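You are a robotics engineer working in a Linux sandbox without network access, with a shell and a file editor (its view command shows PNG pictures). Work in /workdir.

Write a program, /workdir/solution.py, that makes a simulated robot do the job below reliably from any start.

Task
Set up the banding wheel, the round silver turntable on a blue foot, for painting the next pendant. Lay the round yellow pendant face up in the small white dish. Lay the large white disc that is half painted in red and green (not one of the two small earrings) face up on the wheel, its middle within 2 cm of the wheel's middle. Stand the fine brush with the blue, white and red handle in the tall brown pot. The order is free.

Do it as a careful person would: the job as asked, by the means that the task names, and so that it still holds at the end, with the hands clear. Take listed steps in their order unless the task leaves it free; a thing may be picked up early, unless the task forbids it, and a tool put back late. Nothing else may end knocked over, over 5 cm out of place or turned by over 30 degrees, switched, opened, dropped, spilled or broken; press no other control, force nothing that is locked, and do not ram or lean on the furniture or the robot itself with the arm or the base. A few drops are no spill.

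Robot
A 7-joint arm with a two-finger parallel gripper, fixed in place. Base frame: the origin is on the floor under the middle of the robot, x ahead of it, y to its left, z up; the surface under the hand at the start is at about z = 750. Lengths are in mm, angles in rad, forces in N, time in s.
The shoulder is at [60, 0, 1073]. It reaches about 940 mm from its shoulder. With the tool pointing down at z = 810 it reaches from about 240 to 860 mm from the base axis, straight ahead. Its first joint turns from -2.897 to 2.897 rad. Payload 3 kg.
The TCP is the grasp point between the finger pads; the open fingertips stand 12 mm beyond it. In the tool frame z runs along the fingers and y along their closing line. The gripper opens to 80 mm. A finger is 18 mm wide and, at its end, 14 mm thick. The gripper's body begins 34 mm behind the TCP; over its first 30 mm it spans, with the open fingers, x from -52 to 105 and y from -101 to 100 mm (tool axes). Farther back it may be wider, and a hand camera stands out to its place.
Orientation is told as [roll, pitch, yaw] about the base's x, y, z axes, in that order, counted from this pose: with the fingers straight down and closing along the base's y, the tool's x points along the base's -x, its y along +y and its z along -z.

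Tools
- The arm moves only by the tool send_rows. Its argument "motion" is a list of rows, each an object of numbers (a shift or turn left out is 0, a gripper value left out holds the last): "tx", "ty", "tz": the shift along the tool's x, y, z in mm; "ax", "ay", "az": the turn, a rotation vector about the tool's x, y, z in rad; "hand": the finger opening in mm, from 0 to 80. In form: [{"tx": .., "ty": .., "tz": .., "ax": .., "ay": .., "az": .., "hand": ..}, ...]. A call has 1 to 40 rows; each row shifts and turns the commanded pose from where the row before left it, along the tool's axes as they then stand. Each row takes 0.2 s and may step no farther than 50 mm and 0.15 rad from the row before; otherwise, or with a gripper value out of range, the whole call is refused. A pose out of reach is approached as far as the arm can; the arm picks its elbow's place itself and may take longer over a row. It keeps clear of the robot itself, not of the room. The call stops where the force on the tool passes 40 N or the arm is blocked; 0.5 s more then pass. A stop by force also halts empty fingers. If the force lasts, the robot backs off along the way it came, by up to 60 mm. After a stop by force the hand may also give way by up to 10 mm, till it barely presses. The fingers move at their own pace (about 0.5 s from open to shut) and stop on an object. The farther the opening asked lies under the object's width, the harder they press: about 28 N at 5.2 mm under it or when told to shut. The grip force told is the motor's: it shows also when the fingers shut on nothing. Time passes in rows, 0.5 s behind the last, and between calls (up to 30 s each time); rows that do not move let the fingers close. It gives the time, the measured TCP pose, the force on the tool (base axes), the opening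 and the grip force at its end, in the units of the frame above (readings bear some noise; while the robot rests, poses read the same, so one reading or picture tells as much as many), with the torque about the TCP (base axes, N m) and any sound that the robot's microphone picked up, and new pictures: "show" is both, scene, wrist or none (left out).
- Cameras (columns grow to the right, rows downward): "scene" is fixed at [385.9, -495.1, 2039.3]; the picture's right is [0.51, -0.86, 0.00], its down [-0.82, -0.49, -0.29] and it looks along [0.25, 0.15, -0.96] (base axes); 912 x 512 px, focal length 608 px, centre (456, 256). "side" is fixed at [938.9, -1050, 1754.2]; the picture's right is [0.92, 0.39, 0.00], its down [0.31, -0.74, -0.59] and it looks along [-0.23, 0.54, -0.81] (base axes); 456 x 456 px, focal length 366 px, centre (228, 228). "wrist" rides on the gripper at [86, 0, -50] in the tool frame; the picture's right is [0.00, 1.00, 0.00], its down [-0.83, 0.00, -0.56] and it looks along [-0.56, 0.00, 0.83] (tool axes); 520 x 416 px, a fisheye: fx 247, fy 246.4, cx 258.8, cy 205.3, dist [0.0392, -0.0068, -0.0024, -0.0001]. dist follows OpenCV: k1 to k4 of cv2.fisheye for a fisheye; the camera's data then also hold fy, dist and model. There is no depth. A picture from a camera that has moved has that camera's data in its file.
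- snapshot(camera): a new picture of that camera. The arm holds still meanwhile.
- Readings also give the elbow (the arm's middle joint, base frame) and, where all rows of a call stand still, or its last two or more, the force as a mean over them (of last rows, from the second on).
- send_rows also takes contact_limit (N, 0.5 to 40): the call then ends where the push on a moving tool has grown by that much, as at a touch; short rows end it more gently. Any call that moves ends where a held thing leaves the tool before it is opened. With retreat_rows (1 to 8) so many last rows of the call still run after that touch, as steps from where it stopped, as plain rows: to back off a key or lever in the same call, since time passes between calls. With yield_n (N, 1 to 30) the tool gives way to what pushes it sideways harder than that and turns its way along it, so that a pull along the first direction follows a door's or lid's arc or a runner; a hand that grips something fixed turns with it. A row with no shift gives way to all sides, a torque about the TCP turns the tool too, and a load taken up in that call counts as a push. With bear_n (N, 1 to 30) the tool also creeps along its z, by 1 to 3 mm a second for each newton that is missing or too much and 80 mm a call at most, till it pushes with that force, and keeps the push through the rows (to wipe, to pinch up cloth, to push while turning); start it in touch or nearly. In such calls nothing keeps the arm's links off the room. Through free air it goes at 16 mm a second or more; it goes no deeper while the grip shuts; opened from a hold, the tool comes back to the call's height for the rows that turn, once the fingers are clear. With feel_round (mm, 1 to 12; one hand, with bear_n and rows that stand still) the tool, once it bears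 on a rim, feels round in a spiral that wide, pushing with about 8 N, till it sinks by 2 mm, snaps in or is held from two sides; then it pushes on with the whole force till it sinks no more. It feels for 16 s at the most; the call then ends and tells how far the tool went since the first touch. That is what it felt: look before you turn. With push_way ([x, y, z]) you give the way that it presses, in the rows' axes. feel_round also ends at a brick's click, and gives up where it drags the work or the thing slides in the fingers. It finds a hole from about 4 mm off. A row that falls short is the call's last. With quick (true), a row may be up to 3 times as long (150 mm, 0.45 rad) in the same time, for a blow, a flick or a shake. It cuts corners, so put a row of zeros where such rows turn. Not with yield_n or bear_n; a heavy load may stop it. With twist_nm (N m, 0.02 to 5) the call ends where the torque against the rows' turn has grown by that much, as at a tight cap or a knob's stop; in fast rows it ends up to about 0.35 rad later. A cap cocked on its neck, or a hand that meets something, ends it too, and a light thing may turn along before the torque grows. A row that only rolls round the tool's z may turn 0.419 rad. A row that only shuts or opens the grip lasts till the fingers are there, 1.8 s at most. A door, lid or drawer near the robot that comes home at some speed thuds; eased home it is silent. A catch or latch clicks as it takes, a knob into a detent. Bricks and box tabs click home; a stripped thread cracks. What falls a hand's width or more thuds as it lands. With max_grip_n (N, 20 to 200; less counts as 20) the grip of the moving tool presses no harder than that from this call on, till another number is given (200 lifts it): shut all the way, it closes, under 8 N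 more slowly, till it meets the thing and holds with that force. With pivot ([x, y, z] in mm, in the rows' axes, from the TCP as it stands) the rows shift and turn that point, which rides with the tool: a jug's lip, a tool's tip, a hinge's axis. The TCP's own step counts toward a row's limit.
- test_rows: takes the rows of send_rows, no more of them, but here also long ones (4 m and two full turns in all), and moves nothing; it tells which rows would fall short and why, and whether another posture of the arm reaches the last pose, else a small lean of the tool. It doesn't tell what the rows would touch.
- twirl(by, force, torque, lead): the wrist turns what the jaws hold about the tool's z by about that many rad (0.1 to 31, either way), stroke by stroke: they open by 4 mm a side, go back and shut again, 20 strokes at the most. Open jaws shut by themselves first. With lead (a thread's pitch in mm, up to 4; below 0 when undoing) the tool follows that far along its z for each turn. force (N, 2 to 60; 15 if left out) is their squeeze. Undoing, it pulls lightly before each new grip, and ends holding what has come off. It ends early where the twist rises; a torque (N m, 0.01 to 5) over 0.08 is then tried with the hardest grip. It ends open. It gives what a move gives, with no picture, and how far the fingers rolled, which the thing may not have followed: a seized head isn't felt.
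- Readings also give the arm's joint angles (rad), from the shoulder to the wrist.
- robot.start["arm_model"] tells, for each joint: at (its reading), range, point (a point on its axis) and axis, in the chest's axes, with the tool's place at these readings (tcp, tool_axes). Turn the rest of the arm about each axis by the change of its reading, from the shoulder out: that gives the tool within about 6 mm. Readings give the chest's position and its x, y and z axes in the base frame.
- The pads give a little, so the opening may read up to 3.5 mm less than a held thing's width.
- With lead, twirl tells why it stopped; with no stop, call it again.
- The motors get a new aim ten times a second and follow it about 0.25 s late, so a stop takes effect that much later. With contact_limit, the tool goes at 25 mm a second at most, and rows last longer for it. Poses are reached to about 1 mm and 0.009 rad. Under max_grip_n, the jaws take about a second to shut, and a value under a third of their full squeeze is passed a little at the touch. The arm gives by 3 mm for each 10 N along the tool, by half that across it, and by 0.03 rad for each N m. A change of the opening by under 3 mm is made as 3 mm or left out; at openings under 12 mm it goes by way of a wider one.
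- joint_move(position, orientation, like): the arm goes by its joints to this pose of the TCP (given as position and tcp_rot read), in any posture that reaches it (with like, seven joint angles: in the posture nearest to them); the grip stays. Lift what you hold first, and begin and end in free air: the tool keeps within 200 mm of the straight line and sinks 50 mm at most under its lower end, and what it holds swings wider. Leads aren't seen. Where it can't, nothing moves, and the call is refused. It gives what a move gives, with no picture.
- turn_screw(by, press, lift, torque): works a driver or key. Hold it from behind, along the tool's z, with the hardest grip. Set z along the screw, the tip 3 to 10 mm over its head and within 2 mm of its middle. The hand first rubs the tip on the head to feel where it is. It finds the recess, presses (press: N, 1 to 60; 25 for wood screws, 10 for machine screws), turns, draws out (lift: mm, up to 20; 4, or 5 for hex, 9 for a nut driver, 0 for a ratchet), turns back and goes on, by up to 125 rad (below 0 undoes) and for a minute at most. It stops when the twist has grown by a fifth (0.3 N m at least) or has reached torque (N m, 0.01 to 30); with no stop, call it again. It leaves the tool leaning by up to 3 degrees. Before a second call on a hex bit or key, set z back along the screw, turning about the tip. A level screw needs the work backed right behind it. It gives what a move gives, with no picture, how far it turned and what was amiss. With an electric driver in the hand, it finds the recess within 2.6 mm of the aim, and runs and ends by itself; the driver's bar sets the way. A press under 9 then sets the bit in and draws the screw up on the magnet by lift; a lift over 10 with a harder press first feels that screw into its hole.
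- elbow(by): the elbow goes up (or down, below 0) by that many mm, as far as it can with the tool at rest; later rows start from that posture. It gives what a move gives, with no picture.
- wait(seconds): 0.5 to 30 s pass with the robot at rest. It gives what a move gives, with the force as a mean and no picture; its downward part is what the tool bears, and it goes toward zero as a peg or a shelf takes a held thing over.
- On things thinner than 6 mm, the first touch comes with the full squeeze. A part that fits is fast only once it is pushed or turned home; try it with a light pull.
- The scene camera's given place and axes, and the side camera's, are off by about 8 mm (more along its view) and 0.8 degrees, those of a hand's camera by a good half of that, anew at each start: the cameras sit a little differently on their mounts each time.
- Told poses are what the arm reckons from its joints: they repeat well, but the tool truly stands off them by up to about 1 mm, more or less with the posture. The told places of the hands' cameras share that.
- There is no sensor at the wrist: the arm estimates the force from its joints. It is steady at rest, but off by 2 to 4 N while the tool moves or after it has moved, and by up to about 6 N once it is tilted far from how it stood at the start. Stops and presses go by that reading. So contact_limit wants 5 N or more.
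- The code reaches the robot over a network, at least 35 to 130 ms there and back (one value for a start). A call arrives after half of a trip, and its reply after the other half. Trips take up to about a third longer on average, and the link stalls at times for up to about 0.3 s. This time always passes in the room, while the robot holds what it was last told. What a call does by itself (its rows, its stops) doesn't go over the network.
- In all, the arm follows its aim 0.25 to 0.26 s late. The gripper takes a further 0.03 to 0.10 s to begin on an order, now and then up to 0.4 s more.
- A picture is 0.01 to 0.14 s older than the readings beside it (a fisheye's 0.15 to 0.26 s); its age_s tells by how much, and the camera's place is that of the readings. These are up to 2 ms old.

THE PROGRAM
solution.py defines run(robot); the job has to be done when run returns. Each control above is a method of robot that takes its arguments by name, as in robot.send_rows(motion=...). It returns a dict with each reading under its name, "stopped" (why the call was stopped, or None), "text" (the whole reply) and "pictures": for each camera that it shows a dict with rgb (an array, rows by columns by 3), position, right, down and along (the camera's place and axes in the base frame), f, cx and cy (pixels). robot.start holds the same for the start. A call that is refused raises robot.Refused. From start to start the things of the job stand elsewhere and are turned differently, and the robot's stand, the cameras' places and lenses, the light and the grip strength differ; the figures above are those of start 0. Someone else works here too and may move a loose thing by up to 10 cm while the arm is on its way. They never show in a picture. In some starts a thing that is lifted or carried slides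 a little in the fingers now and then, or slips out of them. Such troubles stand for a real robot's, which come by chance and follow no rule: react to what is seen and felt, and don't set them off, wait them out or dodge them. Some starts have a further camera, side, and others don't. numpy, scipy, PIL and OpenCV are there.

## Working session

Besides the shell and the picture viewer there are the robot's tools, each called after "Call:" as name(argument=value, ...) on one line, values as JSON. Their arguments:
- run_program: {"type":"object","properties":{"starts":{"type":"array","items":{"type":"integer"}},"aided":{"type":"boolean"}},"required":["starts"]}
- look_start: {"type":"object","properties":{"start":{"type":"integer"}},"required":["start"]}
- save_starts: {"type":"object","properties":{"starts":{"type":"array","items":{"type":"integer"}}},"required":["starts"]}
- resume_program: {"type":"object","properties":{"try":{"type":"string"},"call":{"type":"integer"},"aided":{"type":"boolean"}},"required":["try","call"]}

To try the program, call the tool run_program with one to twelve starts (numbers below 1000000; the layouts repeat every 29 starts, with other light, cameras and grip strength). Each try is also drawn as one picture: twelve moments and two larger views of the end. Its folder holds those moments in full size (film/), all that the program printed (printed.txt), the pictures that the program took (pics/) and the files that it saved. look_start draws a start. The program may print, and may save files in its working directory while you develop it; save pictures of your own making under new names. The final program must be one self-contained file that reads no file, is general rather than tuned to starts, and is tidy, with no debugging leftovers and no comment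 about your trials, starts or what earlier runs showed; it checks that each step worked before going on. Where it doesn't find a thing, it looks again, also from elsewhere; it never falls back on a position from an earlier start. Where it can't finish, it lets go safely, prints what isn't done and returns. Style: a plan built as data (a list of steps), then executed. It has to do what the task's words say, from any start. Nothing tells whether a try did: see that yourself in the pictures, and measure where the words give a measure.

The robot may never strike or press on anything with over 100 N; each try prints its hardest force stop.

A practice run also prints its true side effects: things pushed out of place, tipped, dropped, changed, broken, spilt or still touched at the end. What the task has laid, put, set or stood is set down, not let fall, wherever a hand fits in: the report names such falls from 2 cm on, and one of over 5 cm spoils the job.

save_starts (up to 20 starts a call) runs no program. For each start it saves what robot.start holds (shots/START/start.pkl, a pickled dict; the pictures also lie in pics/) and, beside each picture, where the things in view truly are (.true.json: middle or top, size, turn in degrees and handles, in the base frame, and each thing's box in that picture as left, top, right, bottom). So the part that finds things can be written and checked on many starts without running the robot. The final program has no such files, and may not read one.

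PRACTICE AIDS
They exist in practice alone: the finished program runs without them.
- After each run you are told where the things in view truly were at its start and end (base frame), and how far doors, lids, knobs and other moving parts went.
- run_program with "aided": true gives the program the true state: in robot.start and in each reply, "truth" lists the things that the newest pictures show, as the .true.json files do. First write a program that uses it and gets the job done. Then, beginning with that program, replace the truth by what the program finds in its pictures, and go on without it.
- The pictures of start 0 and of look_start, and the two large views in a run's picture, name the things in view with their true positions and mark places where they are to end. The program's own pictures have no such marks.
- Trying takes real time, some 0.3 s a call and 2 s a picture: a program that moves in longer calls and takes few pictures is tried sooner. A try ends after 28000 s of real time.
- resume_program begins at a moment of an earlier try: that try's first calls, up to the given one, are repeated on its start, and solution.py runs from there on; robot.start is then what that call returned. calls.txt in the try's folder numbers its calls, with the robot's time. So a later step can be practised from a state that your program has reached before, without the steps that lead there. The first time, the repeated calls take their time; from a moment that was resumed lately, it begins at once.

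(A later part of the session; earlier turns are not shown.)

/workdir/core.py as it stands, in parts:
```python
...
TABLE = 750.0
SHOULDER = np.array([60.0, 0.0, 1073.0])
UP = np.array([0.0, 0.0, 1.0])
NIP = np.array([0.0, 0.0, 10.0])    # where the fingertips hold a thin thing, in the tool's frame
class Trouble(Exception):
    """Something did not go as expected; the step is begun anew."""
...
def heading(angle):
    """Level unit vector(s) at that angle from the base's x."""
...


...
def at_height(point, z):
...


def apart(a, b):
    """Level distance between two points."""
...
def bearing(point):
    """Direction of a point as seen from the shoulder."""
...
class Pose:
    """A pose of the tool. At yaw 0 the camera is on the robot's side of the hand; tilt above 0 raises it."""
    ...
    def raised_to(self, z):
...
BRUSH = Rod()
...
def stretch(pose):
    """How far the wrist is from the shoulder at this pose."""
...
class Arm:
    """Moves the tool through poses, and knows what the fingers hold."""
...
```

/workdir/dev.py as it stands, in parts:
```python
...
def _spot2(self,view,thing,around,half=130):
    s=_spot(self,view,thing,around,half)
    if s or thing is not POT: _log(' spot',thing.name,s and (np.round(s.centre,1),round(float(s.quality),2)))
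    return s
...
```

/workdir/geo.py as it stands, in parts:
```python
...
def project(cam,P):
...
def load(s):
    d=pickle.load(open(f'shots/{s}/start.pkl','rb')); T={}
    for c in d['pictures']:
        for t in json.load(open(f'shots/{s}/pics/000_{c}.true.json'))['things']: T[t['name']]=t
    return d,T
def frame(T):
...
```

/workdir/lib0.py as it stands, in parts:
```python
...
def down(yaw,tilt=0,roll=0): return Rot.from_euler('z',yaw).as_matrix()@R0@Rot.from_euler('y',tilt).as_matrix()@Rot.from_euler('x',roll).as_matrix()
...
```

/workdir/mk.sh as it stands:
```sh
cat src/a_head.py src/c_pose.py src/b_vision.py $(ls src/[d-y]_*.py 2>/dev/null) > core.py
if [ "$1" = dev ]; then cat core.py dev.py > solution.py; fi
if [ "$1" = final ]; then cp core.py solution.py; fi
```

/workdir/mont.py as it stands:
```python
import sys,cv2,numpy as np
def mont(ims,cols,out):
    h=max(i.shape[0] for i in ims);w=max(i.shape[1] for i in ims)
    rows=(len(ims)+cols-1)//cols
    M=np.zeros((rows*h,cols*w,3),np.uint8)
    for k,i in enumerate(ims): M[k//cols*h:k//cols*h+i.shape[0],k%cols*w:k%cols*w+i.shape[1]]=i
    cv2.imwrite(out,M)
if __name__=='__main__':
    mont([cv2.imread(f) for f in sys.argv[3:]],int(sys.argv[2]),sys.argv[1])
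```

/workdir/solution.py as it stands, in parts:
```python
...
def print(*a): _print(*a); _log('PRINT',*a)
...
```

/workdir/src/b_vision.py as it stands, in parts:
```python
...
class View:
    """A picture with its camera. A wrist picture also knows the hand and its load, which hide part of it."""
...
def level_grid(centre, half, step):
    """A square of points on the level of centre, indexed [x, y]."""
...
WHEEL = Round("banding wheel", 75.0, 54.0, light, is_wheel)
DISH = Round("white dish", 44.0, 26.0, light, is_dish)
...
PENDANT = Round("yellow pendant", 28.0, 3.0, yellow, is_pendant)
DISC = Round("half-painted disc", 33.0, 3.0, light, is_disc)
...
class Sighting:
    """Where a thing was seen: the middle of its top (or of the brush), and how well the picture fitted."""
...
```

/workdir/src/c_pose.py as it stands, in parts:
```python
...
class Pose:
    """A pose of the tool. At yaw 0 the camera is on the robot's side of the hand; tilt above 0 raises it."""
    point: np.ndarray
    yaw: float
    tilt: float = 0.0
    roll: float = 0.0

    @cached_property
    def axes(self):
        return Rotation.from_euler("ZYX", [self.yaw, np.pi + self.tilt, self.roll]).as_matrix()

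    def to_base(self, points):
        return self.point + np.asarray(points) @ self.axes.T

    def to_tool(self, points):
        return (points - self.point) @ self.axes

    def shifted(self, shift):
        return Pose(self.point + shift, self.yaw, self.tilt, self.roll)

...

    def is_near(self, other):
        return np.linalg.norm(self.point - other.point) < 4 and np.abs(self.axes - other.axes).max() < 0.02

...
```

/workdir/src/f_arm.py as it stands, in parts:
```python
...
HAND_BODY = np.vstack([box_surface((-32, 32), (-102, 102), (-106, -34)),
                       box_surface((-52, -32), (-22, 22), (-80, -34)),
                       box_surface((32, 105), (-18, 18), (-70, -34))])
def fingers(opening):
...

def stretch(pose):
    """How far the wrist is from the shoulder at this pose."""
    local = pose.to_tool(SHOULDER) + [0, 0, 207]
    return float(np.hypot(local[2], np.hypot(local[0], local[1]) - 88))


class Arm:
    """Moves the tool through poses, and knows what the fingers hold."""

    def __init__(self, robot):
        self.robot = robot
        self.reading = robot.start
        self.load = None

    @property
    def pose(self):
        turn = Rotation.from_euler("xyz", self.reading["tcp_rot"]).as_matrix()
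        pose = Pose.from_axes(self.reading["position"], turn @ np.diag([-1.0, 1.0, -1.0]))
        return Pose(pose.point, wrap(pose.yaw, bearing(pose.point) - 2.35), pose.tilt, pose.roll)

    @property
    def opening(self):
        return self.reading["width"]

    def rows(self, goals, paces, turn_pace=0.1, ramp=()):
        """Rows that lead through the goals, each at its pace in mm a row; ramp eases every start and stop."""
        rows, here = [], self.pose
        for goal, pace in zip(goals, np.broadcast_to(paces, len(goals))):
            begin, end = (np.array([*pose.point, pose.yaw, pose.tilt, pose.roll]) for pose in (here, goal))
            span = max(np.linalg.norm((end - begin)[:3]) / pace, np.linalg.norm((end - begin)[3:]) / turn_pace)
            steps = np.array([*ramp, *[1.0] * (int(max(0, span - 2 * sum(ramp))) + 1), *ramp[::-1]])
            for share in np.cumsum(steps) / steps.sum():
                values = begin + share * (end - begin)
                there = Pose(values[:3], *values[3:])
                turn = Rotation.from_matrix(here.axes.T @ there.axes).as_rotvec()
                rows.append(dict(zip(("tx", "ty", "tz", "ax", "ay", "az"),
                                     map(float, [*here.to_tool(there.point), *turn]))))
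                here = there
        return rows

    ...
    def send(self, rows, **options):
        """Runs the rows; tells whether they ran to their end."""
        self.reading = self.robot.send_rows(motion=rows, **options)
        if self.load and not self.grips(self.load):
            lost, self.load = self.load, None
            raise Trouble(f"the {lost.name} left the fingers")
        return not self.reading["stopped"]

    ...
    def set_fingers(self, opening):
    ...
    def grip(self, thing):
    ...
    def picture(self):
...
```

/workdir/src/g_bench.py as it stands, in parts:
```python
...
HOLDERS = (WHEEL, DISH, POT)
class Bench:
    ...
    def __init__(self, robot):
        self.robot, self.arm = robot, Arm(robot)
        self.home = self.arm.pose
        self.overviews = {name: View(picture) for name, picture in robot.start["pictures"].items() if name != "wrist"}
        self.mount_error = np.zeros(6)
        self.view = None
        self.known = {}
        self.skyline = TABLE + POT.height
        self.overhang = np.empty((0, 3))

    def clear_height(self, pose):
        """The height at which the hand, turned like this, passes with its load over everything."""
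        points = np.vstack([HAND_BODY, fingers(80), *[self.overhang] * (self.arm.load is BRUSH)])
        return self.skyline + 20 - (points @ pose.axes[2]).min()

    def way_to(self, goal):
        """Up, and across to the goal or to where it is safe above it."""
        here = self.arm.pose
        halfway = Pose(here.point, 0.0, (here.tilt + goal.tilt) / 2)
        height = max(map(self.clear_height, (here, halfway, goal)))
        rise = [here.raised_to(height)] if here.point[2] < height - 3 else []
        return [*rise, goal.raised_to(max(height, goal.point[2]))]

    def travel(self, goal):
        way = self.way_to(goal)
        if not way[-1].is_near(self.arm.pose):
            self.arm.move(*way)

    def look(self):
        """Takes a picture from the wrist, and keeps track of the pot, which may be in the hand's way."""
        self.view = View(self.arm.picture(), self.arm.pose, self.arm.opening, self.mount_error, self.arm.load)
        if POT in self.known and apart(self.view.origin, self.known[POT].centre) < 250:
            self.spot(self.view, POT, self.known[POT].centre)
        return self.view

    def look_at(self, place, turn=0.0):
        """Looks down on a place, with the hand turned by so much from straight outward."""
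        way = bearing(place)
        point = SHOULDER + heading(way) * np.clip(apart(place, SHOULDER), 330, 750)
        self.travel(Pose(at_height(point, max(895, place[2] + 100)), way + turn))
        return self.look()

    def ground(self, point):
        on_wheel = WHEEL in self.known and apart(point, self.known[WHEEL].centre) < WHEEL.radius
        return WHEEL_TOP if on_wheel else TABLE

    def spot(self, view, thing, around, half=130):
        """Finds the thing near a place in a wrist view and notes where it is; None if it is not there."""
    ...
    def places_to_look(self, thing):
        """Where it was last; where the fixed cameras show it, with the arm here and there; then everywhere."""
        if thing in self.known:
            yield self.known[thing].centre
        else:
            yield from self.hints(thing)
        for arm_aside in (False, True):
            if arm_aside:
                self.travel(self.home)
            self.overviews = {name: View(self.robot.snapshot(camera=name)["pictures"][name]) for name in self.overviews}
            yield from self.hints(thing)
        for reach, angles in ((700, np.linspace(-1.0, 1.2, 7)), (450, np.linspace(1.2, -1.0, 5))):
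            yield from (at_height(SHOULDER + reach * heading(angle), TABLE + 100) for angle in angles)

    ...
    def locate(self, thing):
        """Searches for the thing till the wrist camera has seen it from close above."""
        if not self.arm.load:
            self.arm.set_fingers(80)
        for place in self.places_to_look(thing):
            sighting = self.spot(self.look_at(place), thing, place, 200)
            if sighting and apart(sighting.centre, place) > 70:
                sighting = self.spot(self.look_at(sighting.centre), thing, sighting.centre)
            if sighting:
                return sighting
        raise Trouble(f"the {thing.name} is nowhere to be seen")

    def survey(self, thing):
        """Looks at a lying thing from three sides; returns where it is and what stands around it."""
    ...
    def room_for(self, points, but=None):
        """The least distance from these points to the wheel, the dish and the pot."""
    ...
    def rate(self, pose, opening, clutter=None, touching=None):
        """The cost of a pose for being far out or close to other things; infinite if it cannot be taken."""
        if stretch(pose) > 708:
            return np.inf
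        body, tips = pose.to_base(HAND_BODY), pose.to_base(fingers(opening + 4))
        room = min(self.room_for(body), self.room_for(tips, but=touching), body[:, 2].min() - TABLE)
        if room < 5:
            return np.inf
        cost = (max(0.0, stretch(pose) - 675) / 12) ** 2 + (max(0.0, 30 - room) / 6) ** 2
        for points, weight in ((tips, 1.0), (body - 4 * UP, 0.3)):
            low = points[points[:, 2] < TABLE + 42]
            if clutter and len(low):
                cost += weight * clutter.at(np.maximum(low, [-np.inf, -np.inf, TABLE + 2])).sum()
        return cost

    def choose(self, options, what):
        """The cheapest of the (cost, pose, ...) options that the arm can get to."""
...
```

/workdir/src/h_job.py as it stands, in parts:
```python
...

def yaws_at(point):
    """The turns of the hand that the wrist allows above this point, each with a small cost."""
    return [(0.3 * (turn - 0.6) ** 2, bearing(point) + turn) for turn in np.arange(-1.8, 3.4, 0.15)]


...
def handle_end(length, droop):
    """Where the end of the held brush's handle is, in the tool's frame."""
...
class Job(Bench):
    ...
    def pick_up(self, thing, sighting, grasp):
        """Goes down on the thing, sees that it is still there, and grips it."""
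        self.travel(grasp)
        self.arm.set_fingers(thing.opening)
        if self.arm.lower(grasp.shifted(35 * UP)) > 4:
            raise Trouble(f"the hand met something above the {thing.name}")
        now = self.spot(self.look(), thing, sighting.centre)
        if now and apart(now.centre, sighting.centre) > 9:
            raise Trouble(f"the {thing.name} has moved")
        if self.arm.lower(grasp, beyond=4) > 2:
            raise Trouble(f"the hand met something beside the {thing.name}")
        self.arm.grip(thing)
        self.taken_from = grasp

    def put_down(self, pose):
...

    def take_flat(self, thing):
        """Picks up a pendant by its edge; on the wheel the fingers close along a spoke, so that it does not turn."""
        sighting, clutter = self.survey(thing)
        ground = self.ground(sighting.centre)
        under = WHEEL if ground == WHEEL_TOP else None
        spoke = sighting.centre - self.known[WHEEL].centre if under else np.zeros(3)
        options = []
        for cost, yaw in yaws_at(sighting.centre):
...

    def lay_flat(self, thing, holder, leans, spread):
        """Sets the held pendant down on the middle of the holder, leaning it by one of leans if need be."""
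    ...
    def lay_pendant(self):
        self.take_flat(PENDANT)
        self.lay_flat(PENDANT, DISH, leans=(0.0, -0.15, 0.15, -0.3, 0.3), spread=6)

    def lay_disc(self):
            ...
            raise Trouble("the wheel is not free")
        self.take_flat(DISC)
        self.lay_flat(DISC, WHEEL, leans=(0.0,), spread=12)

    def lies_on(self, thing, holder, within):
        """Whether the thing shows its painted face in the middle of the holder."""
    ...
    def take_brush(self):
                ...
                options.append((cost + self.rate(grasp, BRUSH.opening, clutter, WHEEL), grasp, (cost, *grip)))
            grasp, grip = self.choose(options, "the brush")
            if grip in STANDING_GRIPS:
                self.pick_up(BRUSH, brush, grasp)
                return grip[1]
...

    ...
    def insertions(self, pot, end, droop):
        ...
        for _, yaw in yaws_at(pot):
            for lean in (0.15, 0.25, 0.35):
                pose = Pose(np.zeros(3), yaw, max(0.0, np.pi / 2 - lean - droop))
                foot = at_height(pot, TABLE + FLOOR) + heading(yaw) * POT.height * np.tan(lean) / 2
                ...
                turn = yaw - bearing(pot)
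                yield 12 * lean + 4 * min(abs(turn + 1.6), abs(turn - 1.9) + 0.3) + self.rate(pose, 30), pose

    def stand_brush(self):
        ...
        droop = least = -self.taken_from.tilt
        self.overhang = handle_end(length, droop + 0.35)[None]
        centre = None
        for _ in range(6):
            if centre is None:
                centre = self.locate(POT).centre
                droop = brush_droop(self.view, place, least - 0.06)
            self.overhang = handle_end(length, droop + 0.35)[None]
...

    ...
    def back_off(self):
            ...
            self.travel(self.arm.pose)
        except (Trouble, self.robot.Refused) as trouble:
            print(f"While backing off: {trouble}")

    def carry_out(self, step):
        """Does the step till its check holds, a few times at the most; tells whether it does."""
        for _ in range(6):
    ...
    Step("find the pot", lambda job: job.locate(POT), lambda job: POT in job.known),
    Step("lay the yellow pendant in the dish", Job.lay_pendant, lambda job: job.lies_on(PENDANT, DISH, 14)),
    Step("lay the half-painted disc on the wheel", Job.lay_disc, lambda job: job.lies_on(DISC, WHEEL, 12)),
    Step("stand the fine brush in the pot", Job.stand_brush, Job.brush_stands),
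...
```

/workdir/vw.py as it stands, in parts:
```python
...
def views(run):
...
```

View /workdir/runs/011_start17/film.png

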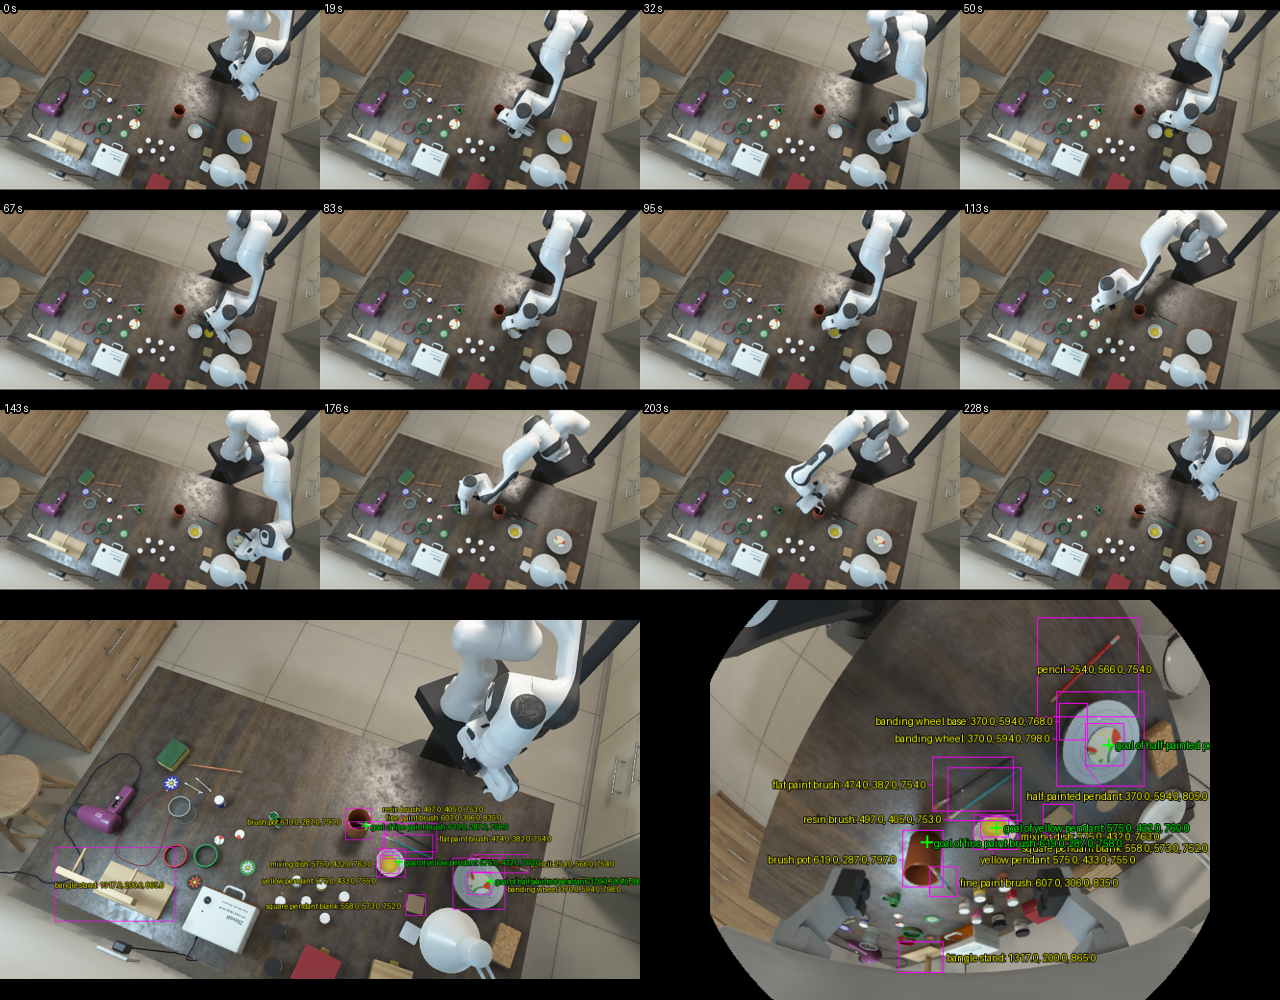

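```bash
cd /workdir; grep -n "brush_droop" -B4 runs/011_start26/log.txt | head -6 | cut -c1-140; T=$(python3 -c "
from vw import *
print(views('011_start26')[25].t)"); grep " $T s" runs/011_start26/calls.txt
cat core.py > solution.py; cat >> solution.py <<'E'
def run(robot):
    arm=Arm(robot); pot=np.array([822,-329,845.]); b=bearing(pot); out=[]
    for tilt in (0.9,1.2):
        for turn in (2.0,2.2,2.5,2.8,3.14,3.4):
            p=Pose(at_height(pot,902),b+turn,tilt); inner=Pose(at_height(SHOULDER+heading(b)*560,1020),b+turn,tilt)
            for way in ([p.raised_to(1020),p],[Pose(inner.point,b),inner,p.raised_to(1020),p]):
                rows=arm.rows(way,120,.35); r=robot.test_rows(motion=rows)
                out.append(f"{tilt} {turn} {len(way)} n={len(rows)} s={stretch(p):.0f} {r['text'][:170]}")
    open('log.txt','w').write('\n'.join(out))
E
```

```text
123-  t 194.9 20  [ 747.5 -298.2  951.1] [-0. -0.] w 3.4 38.8 F [-1.4, -1.3, -0.4]  
124- spot brown pot (array([ 820.3, -328.7,  845. ]), 0.6)
125-LOOK 25
126- spot brown pot (array([ 820.3, -328.7,  845. ]), 0.6)
127: brush_droop 0.208
--
85 195.7 s send_rows
```

Call:
resume_program(try="runs/011_start26", call=85, aided=true)

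```text
start 26: the program ran to its end; ended at 198 s after 24 calls; force stops 0; side effects: fine brush is still touched; picture: runs/012_start26/film.png
truly, at the start (base frame, mm): yellow pendant middle [747.0, 199.0, 805.0], turned -67.0 degrees; mixing dish middle [786.0, -191.0, 763.0], turned 168.0 degrees; half-painted pendant middle [710.0, -314.0, 751.0], turned 59.0 degrees; banding wheel top top [730.0, 210.0, 804.0], turned -90.0 degrees; fine paint brush middle [736.0, -470.0, 753.0], turned 117.0 degrees; brush pot middle [822.0, -329.0, 797.0], turned 131.0 degrees; bangle stand middle [1123.0, -740.0, 865.0], turned -90.0 degrees; flat paint brush middle [655.0, -15.0, 754.0], turned -98.0 degrees
truly, at the end (base frame, mm): yellow pendant middle [786.0, -191.0, 755.0], turned -64.0 degrees; mixing dish middle [786.0, -191.0, 763.0], turned 168.0 degrees; half-painted pendant middle [730.0, 209.0, 805.0], turned 82.0 degrees; banding wheel top top [730.0, 210.0, 804.0], turned -90.0 degrees; fine paint brush middle [789.0, -318.0, 930.0], turned 156.0 degrees; brush pot middle [822.0, -329.0, 797.0], turned 131.0 degrees; bangle stand middle [1123.0, -740.0, 865.0], turned -90.0 degrees; green paint jar middle [768.0, -420.0, 768.0], turned -98.0 degrees; white paint jar lid middle [922.0, -295.0, 785.0], turned -98.0 degrees; yellow paint jar lid middle [905.0, -222.0, 785.0], turned -68.0 degrees; green paint jar lid middle [752.0, -447.0, 755.0], turned -90.0 degrees; white paint jar middle [922.0, -295.0, 768.0], turned -98.0 degrees; yellow paint jar middle [905.0, -222.0, 768.0], turned -68.0 degrees; orange paint jar lid middle [914.0, -147.0, 785.0], turned -124.0 degrees; black paint jar lid middle [968.0, -246.0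, 785.0], turned -115.0 degrees; orange paint jar middle [914.0, -147.0, 768.0], turned -124.0 degrees
truly, parts that move: banding wheel turns from 0 (shut) to 360 (open) degrees: 0 at the start, 0 to 1.7 on the way, 0.4 at the end
```

```bash
cd /workdir; cat $(ls -d runs/012*)/log.txt
```

```text
0.9 2.0 2 n=8 s=692 would fall short: row 2, 3, 4, 5, 6, 7, 8 (row 2: the arm is stretched; short by 10.0 mm and 0.192 rad; another posture of the arm reaches the last pose)
0.9 2.0 4 n=13 s=692 every row is in reach
0.9 2.2 2 n=8 s=667 would fall short: row 2, 3, 4, 5, 6, 7 (row 2: the arm is stretched; short by 10.0 mm and 0.192 rad; another posture of the arm reaches the last pose)
0.9 2.2 4 n=13 s=667 every row is in reach
0.9 2.5 2 n=9 s=639 would fall short: row 2, 3, 4, 5, 6 (row 2: the arm is stretched; short by 6.0 mm and 0.105 rad; another posture of the arm reaches the last pose)
0.9 2.5 4 n=14 s=639 every row is in reach
0.9 2.8 2 n=10 s=626 would fall short: row 3, 4, 5, 6 (row 3: the arm is stretched; short by 14.0 mm and 0.349 rad; another posture of the arm reaches the last pose)
0.9 2.8 4 n=15 s=626 every row is in reach
0.9 3.14 2 n=11 s=623 would fall short: row 3, 4, 5 (row 3: the arm is stretched; short by 10.0 mm and 0.227 rad; another posture of the arm reaches the last pose)
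0.9 3.14 4 n=16 s=623 every row is in reach
0.9 3.4 2 n=12 s=625 would fall short: row 3, 4 (row 3: the arm is stretched; short by 5.0 mm and 0.105 rad; another posture of the arm reaches the last pose)
0.9 3.4 4 n=17 s=625 every row is in reach
1.2 2.0 2 n=8 s=691 would fall short: row 2, 3, 4, 5, 6, 7, 8 (row 2: the arm is stretched; short by 14.0 mm and 0.297 rad; another posture of the arm reaches the last pose)
1.2 2.0 4 n=13 s=691 every row is in reach
1.2 2.2 2 n=9 s=661 would fall short: row 2, 3, 4, 5, 6, 7, 8, 9 (row 2: the arm is stretched; short by 11.0 mm and 0.227 rad; another posture of the arm reaches the last pose)
1.2 2.2 4 n=14 s=661 every row is in reach
1.2 2.5 2 n=9 s=631 would fall short: row 2, 3, 4, 5, 6, 7 (row 2: the arm is stretched; short by 10.0 mm and 0.244 rad; another posture of the arm reaches the last pose)
1.2 2.5 4 n=14 s=631 every row is in reach
1.2 2.8 2 n=10 s=623 would fall short: row 2, 3, 4, 5, 6, 7 (row 2: the arm is stretched; short by 7.0 mm and 0.157 rad; another posture of the arm reaches the last pose)
1.2 2.8 4 n=15 s=623 every row is in reach
1.2 3.14 2 n=11 s=631 would fall short: row 2, 3, 4, 5, 6 (row 2: the arm is stretched; short by 4.0 mm and 0.105 rad; another posture of the arm reaches the last pose)
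1.2 3.14 4 n=16 s=631 every row is in reach
1.2 3.4 2 n=12 s=624 would fall short: row 3, 4, 5 (row 3: the arm is stretched; short by 12.0 mm and 0.349 rad; another posture of the arm reaches the last pose)
1.2 3.4 4 n=17 s=624 every row is in reach
```

```bash
cd /workdir; python3 - <<'E'
from geo import *
from mont import mont
ims=[]
for s in range(29):
    d,T=load(s); R,o=frame(T); print(s,np.round(R.T@(np.array([60,0])-o)),'side' in d['pictures'],end='; ')
# rectify scene/side on levels around the lamp, table frame
for s,c in ((0,'scene'),(0,'side'),(1,'scene'),(2,'scene'),(12,'scene'),(17,'scene')):
    d,T=load(s); R,o=frame(T)
    if c not in d['pictures']: continue
    cam=d['pictures'][c]
    for z in (1080,):
        X,Y=np.meshgrid(np.arange(1100,500,-1.5),np.arange(600,0,-1.5),indexing='ij'); P=np.dstack([np.dstack([X,Y])@R.T+o,np.full(X.shape,z)])
        uv=project(cam,P).astype('f4'); im=cv2.remap(cam['rgb'][...,::-1],uv[...,0],uv[...,1],1)
        for x in range(600,1100,100): cv2.line(im,(0,int((1100-x)/1.5)),(400,int((1100-x)/1.5)),(0,255,255)); cv2.putText(im,str(x),(0,int((1100-x)/1.5)),0,.4,(0,0,255))
        for y in range(100,600,100): cv2.line(im,(int((600-y)/1.5),0),(int((600-y)/1.5),400),(0,255,255)); cv2.putText(im,str(y),(int((600-y)/1.5),12),0,.4,(0,0,255))
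        ims.append(im)
mont(ims,3,'v/a.png')
E
```

```text
0 [60.  0.] True; 1 [-57.   8.] True; 2 [ -8. -93.] True; 3 [ -7. -42.] True; 4 [ -7. -42.] True; 5 [ -8. -93.] True; 6 [ 60. -50.] True; 7 [ -8. -93.] True; 8 [60.  0.] True; 9 [60. 50.] True; 10 [ -7. -42.] True; 11 [60.  0.] True; 12 [-58. -42.] True; 13 [ -8. -93.] True; 14 [ -7. -42.] True; 15 [-57.   8.] True; 16 [10.  0.] True; 17 [-7.  7.] True; 18 [-57.   8.] True; 19 [-7.  7.] True; 20 [ -7. -42.] True; 21 [ -7. -42.] True; 22 [60.  0.] True; 23 [60.  0.] True; 24 [-57.   8.] True; 25 [ -7. -42.] True; 26 [-40.   0.] True; 27 [ -7. -42.] True; 28 [ 60. -50.] True; 
```

View /workdir/v/a.png

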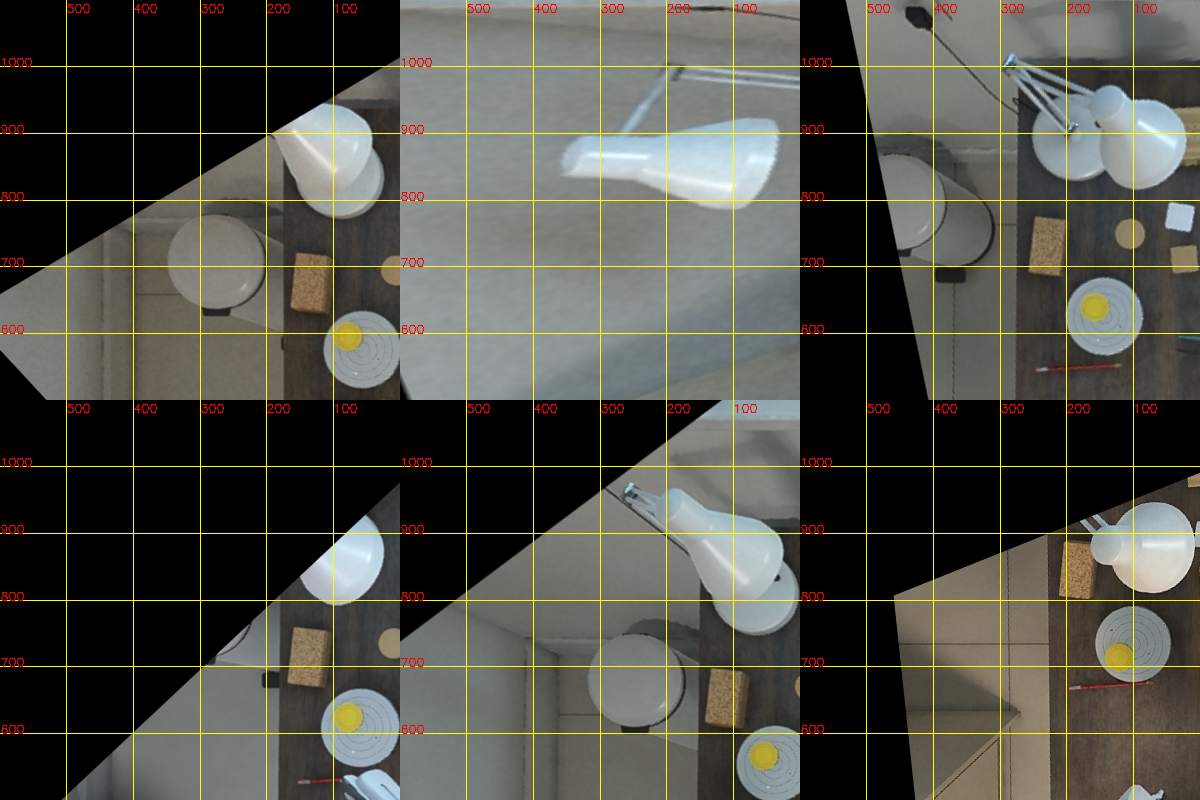

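```bash
cd /workdir; python3 - <<'E'
from geo import *
for n in ('mixing dish','half-painted pendant','brush pot','yellow pendant'):
    A=[]
    for s in range(29):
        d,T=load(s); R,o=frame(T)
        if n in T: A.append(R.T@(np.array(T[n]['centre'][:2])-o))
    A=np.array(A); print(n,np.round(A.min(0)),np.round(A.max(0)),np.round(np.sort(np.hypot(*(A-[870,90]).T))[:4]))
print([(s,list(load(s)[0]['pictures'])) for s in range(40) if len(load(s)[0]['pictures'])<3])
E
```

```text
mixing dish [ 524. -236.] [728.  64.] [213. 221. 225. 227.]
half-painted pendant [ 511. -529.] [ 754. -127.] [286. 351. 359. 414.]
brush pot [ 512. -346.] [ 722. -125.] [278. 317. 340. 349.]
yellow pendant [590. 172.] [666. 252.] [235. 237. 248. 248.]
[]
```

```bash
cd /workdir; python3 - <<'E'
s=open('src/f_arm.py').read()
a=s.index("def stretch(");b=s.index("class Arm")
s=s[:a]+'''def wrist_at(pose):
    """The middle of the wrist: 207 mm behind the TCP and 88 mm off the tool's axis, toward the shoulder."""
    toward = pose.to_tool(SHOULDER)[:2]
    return pose.to_base([*(88 * toward / np.linalg.norm(toward)), -207])


def stretch(pose):
    return float(np.linalg.norm(wrist_at(pose) - SHOULDER))


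def wrist_underside(pose):
    wrist = wrist_at(pose)
    return wrist - 60 * UP + level_grid(np.zeros(3), 75, 25).reshape(-1, 3) - 20 * heading(bearing(wrist))


'''+s[b:]
s=s.replace('''            for share in np.cumsum(steps) / steps.sum():
                values = begin + share * (end - begin)
                there = Pose(values[:3], *values[3:])
''','''            for there in [here.toward(goal, share) for share in np.cumsum(steps) / steps.sum()]:
''').replace('''            begin, end = (np.array([*pose.point, pose.yaw, pose.tilt, pose.roll]) for pose in (here, goal))
            span = max(np.linalg.norm((end - begin)[:3]) / pace, np.linalg.norm((end - begin)[3:]) / turn_pace)
''','''            span = max(np.linalg.norm(goal.point - here.point) / pace,
                       np.linalg.norm(goal.angles - here.angles) / turn_pace)
''')
s=s.replace('''            lost, self.load = self.load, None
            raise Trouble(f"the {lost.name} left the fingers")''','''            lost, self.load = self.load, None
            raise Slip(lost)''')
s=s.replace('''class Arm:''','''class Slip(Trouble):
    def __init__(self, thing):
        super().__init__(f"the {thing.name} left the fingers")
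        self.thing = thing


class Arm:''')
open('src/f_arm.py','w').write(s)

s=open('src/c_pose.py').read()
s=s.replace('''    @cached_property
    def axes(self):''','''    @property
    def angles(self):
        return np.array([self.yaw, self.tilt, self.roll])

    @cached_property
    def axes(self):''').replace('''    def is_near''','''    def toward(self, other, share):
        return Pose(self.point + share * (other.point - self.point),
                    *(self.angles + share * (other.angles - self.angles)))

    def drawn_in(self, reach):
        """This pose, moved toward the robot till it is no farther out than reach."""
        return self.shifted(-heading(bearing(self.point)) * max(0.0, apart(self.point, SHOULDER) - reach))

    def is_near''').replace("return Pose(self.point + shift, self.yaw, self.tilt, self.roll)","return Pose(self.point + shift, *self.angles)")
open('src/c_pose.py','w').write(s)

s=open('src/g_bench.py').read()
s=s.replace("        self.overhang = np.empty((0, 3))\n","        self.hang = 0.0\n        self.failed_grasps = []\n")
a=s.index("    def clear_height");b=s.index("    def travel")
s=s[:a]+'''    def clear_height(self, pose):
        """The height at which the hand, turned like this, passes over everything, even if the brush swings down."""
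        depth = -(np.vstack([HAND_BODY, fingers(80)]) @ pose.axes[2]).min()
        return self.skyline + 20 + max(depth, self.hang if self.arm.load is BRUSH else 0.0)

    def way_to(self, goal):
        """Up, and across to the goal or to where it is safe above it; far out, the hand comes in to turn."""
        here, shares = self.arm.pose, np.linspace(0, 1, 9)
        height = max(self.clear_height(here.toward(goal, share)) for share in shares)
        begin, end = (pose.raised_to(max(height, pose.point[2])) for pose in (here, goal))
        way = [begin] if here.point[2] < height - 3 else []
        if max(stretch(begin.toward(end, share)) for share in shares) > max(695, stretch(begin), stretch(end)) + 1:
            way += [begin.drawn_in(570), end.drawn_in(570)]
        return [*way, end]

'''+s[b:]
a=s.index("    def look(self)");b=s.index("    def ground")
s=s[:a]+'''    def look(self):
        """Takes a picture from the wrist, and keeps track of the wheel, the dish and the pot if they are near."""
        self.view = View(self.arm.picture(), self.arm.pose, self.arm.opening, self.mount_error, self.arm.load)
        for holder in HOLDERS:
            if holder in self.known and apart(self.view.origin, self.known[holder].centre) < 250:
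                self.spot(self.view, holder, self.known[holder].centre)
        return self.view

    def look_at(self, place, turn=0.0):
        """Looks down on a place from a little nearer the robot, with the hand turned by so much."""
        way = bearing(place)
        height = max(895, place[2] + 100, self.clear_height(Pose(place, way)))
        reach = apart(place, SHOULDER) - 0.4 * (height - place[2] - 90)
        self.travel(Pose(at_height(SHOULDER + heading(way) * np.clip(reach, 330, 750), height), way + turn))
        return self.look()

'''+s[b:]
s=s.replace("((700, np.linspace(-1.0, 1.2, 7)), (450, np.linspace(1.2, -1.0, 5)))","((640, np.linspace(-1.0, 1.2, 7)), (420, np.linspace(1.2, -1.0, 5)))")
s=s.replace("sighting = self.spot(self.look_at(place), thing, place, 200)","sighting = self.spot(self.look_at(place), thing, place, 240)")
s=s.replace("        room = min(self.room_for(body), self.room_for(tips, but=touching), body[:, 2].min() - TABLE)\n","        room = min(self.room_for(np.vstack([body, wrist_underside(pose)])), self.room_for(tips, but=touching),\n                   body[:, 2].min() - TABLE)\n")
s=s.replace('''        for points, weight in ((tips, 1.0)''','''        cost += 8 * sum(apart(pose.point, failed.point) < 10 and abs(np.sin(pose.yaw - failed.yaw)) < 0.4
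                        for failed in self.failed_grasps)
        for points, weight in ((tips, 1.0)''')
open('src/g_bench.py','w').write(s)

s=open('src/h_job.py').read()
s=s.replace('''        self.travel(grasp)
        self.arm.set_fingers(thing.opening)
''','''        self.travel(grasp)
        self.arm.set_fingers(thing.opening)
        self.failed_grasps.append(grasp)
''').replace('''        self.arm.grip(thing)
        self.taken_from = grasp
''','''        self.arm.grip(thing)
        self.taken_from, self.failed_grasps = grasp, []
''')
s=s.replace('''    def take_flat(self, thing):
        """Picks up a pendant by its edge; on the wheel the fingers close along a spoke, so that it does not turn."""
        sighting, clutter = self.survey(thing)
''','''    def take_flat(self, thing, sighting, clutter):
        """Picks up a pendant by its edge; on the wheel the fingers close along a spoke, so that it does not turn."""
''')
s=s.replace('''        self.take_flat(PENDANT)
        self.lay_flat(PENDANT, DISH, leans=(0.0, -0.15, 0.15, -0.3, 0.3), spread=6)
''','''        pendant, clutter = self.survey(PENDANT)
        if apart(pendant.centre, self.known[DISH].centre) > IN_DISH:
            self.take_flat(PENDANT, pendant, clutter)
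            self.lay_flat(PENDANT, DISH, leans=(0.0, -0.15, 0.15, -0.3, 0.3), spread=6)
''').replace('''        self.take_flat(DISC)
        self.lay_flat(DISC, WHEEL, leans=(0.0,), spread=12)
''','''        disc, clutter = self.survey(DISC)
        if apart(disc.centre, self.known[WHEEL].centre) > ON_WHEEL:
            self.take_flat(DISC, disc, clutter)
            self.lay_flat(DISC, WHEEL, leans=(0.0,), spread=12)
''').replace("job.lies_on(PENDANT, DISH, 14)","job.lies_on(PENDANT, DISH, IN_DISH)").replace("job.lies_on(DISC, WHEEL, 12)","job.lies_on(DISC, WHEEL, ON_WHEEL)")
s=s.replace('''def yaws_at(point):''','''IN_DISH, ON_WHEEL = 14.0, 12.0    # how far from its holder's middle a pendant may lie


def yaws_at(point):''')
s=s.replace('''        self.overhang = handle_end(length, droop + 0.35)[None]
        centre = None
''','''        self.hang, centre = length + NIP[2], None
''').replace('''            self.overhang = handle_end(length, droop + 0.35)[None]
''','').replace("least - 0.06","least")
s=s.replace("for lean in (0.15, 0.25, 0.35):","for lean in (0.15, 0.25, 0.35, 0.0, -0.15, -0.3):")
s=s.replace("pose = Pose(np.zeros(3), yaw, max(0.0, np.pi / 2 - lean - droop))","pose = Pose(np.zeros(3), yaw, np.pi / 2 - lean - droop)")
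s=s.replace("yield 12 * lean + 4 * min(abs(turn + 1.6), abs(turn - 1.9) + 0.3) + self.rate(pose, 30), pose","cost = 12 * abs(lean - 0.15) + 4 * pose.tilt * min(abs(turn + 1.6), abs(turn - 2.3) + 0.3)\n                if -0.05 < pose.tilt < 1.3:\n                    yield cost + self.rate(pose, 30), pose")
s=s.replace('''            except (Trouble, self.robot.Refused) as trouble:
                print(f"Again ({step.what}): {trouble}")
''','''            except (Trouble, self.robot.Refused) as trouble:
                print(f"Again ({step.what}): {trouble}")
                if isinstance(trouble, Slip):
                    self.known[trouble.thing] = Sighting(at_height(self.arm.pose.point, TABLE), 0.0)
''')
s=s.replace('''            grasp, grip = self.choose(options, "the brush")
''','''            grasp, grip = self.choose(options, "the brush")
            self.hang = 0.0
''')
open('src/h_job.py','w').write(s)
E
sed -i "s/if s or thing is not POT: _log/if thing not in HOLDERS or half!=130 or (s and self.arm.load): _log/" dev.py; sh mk.sh dev; python3 -c "import solution"
```

```text
(no output)
```

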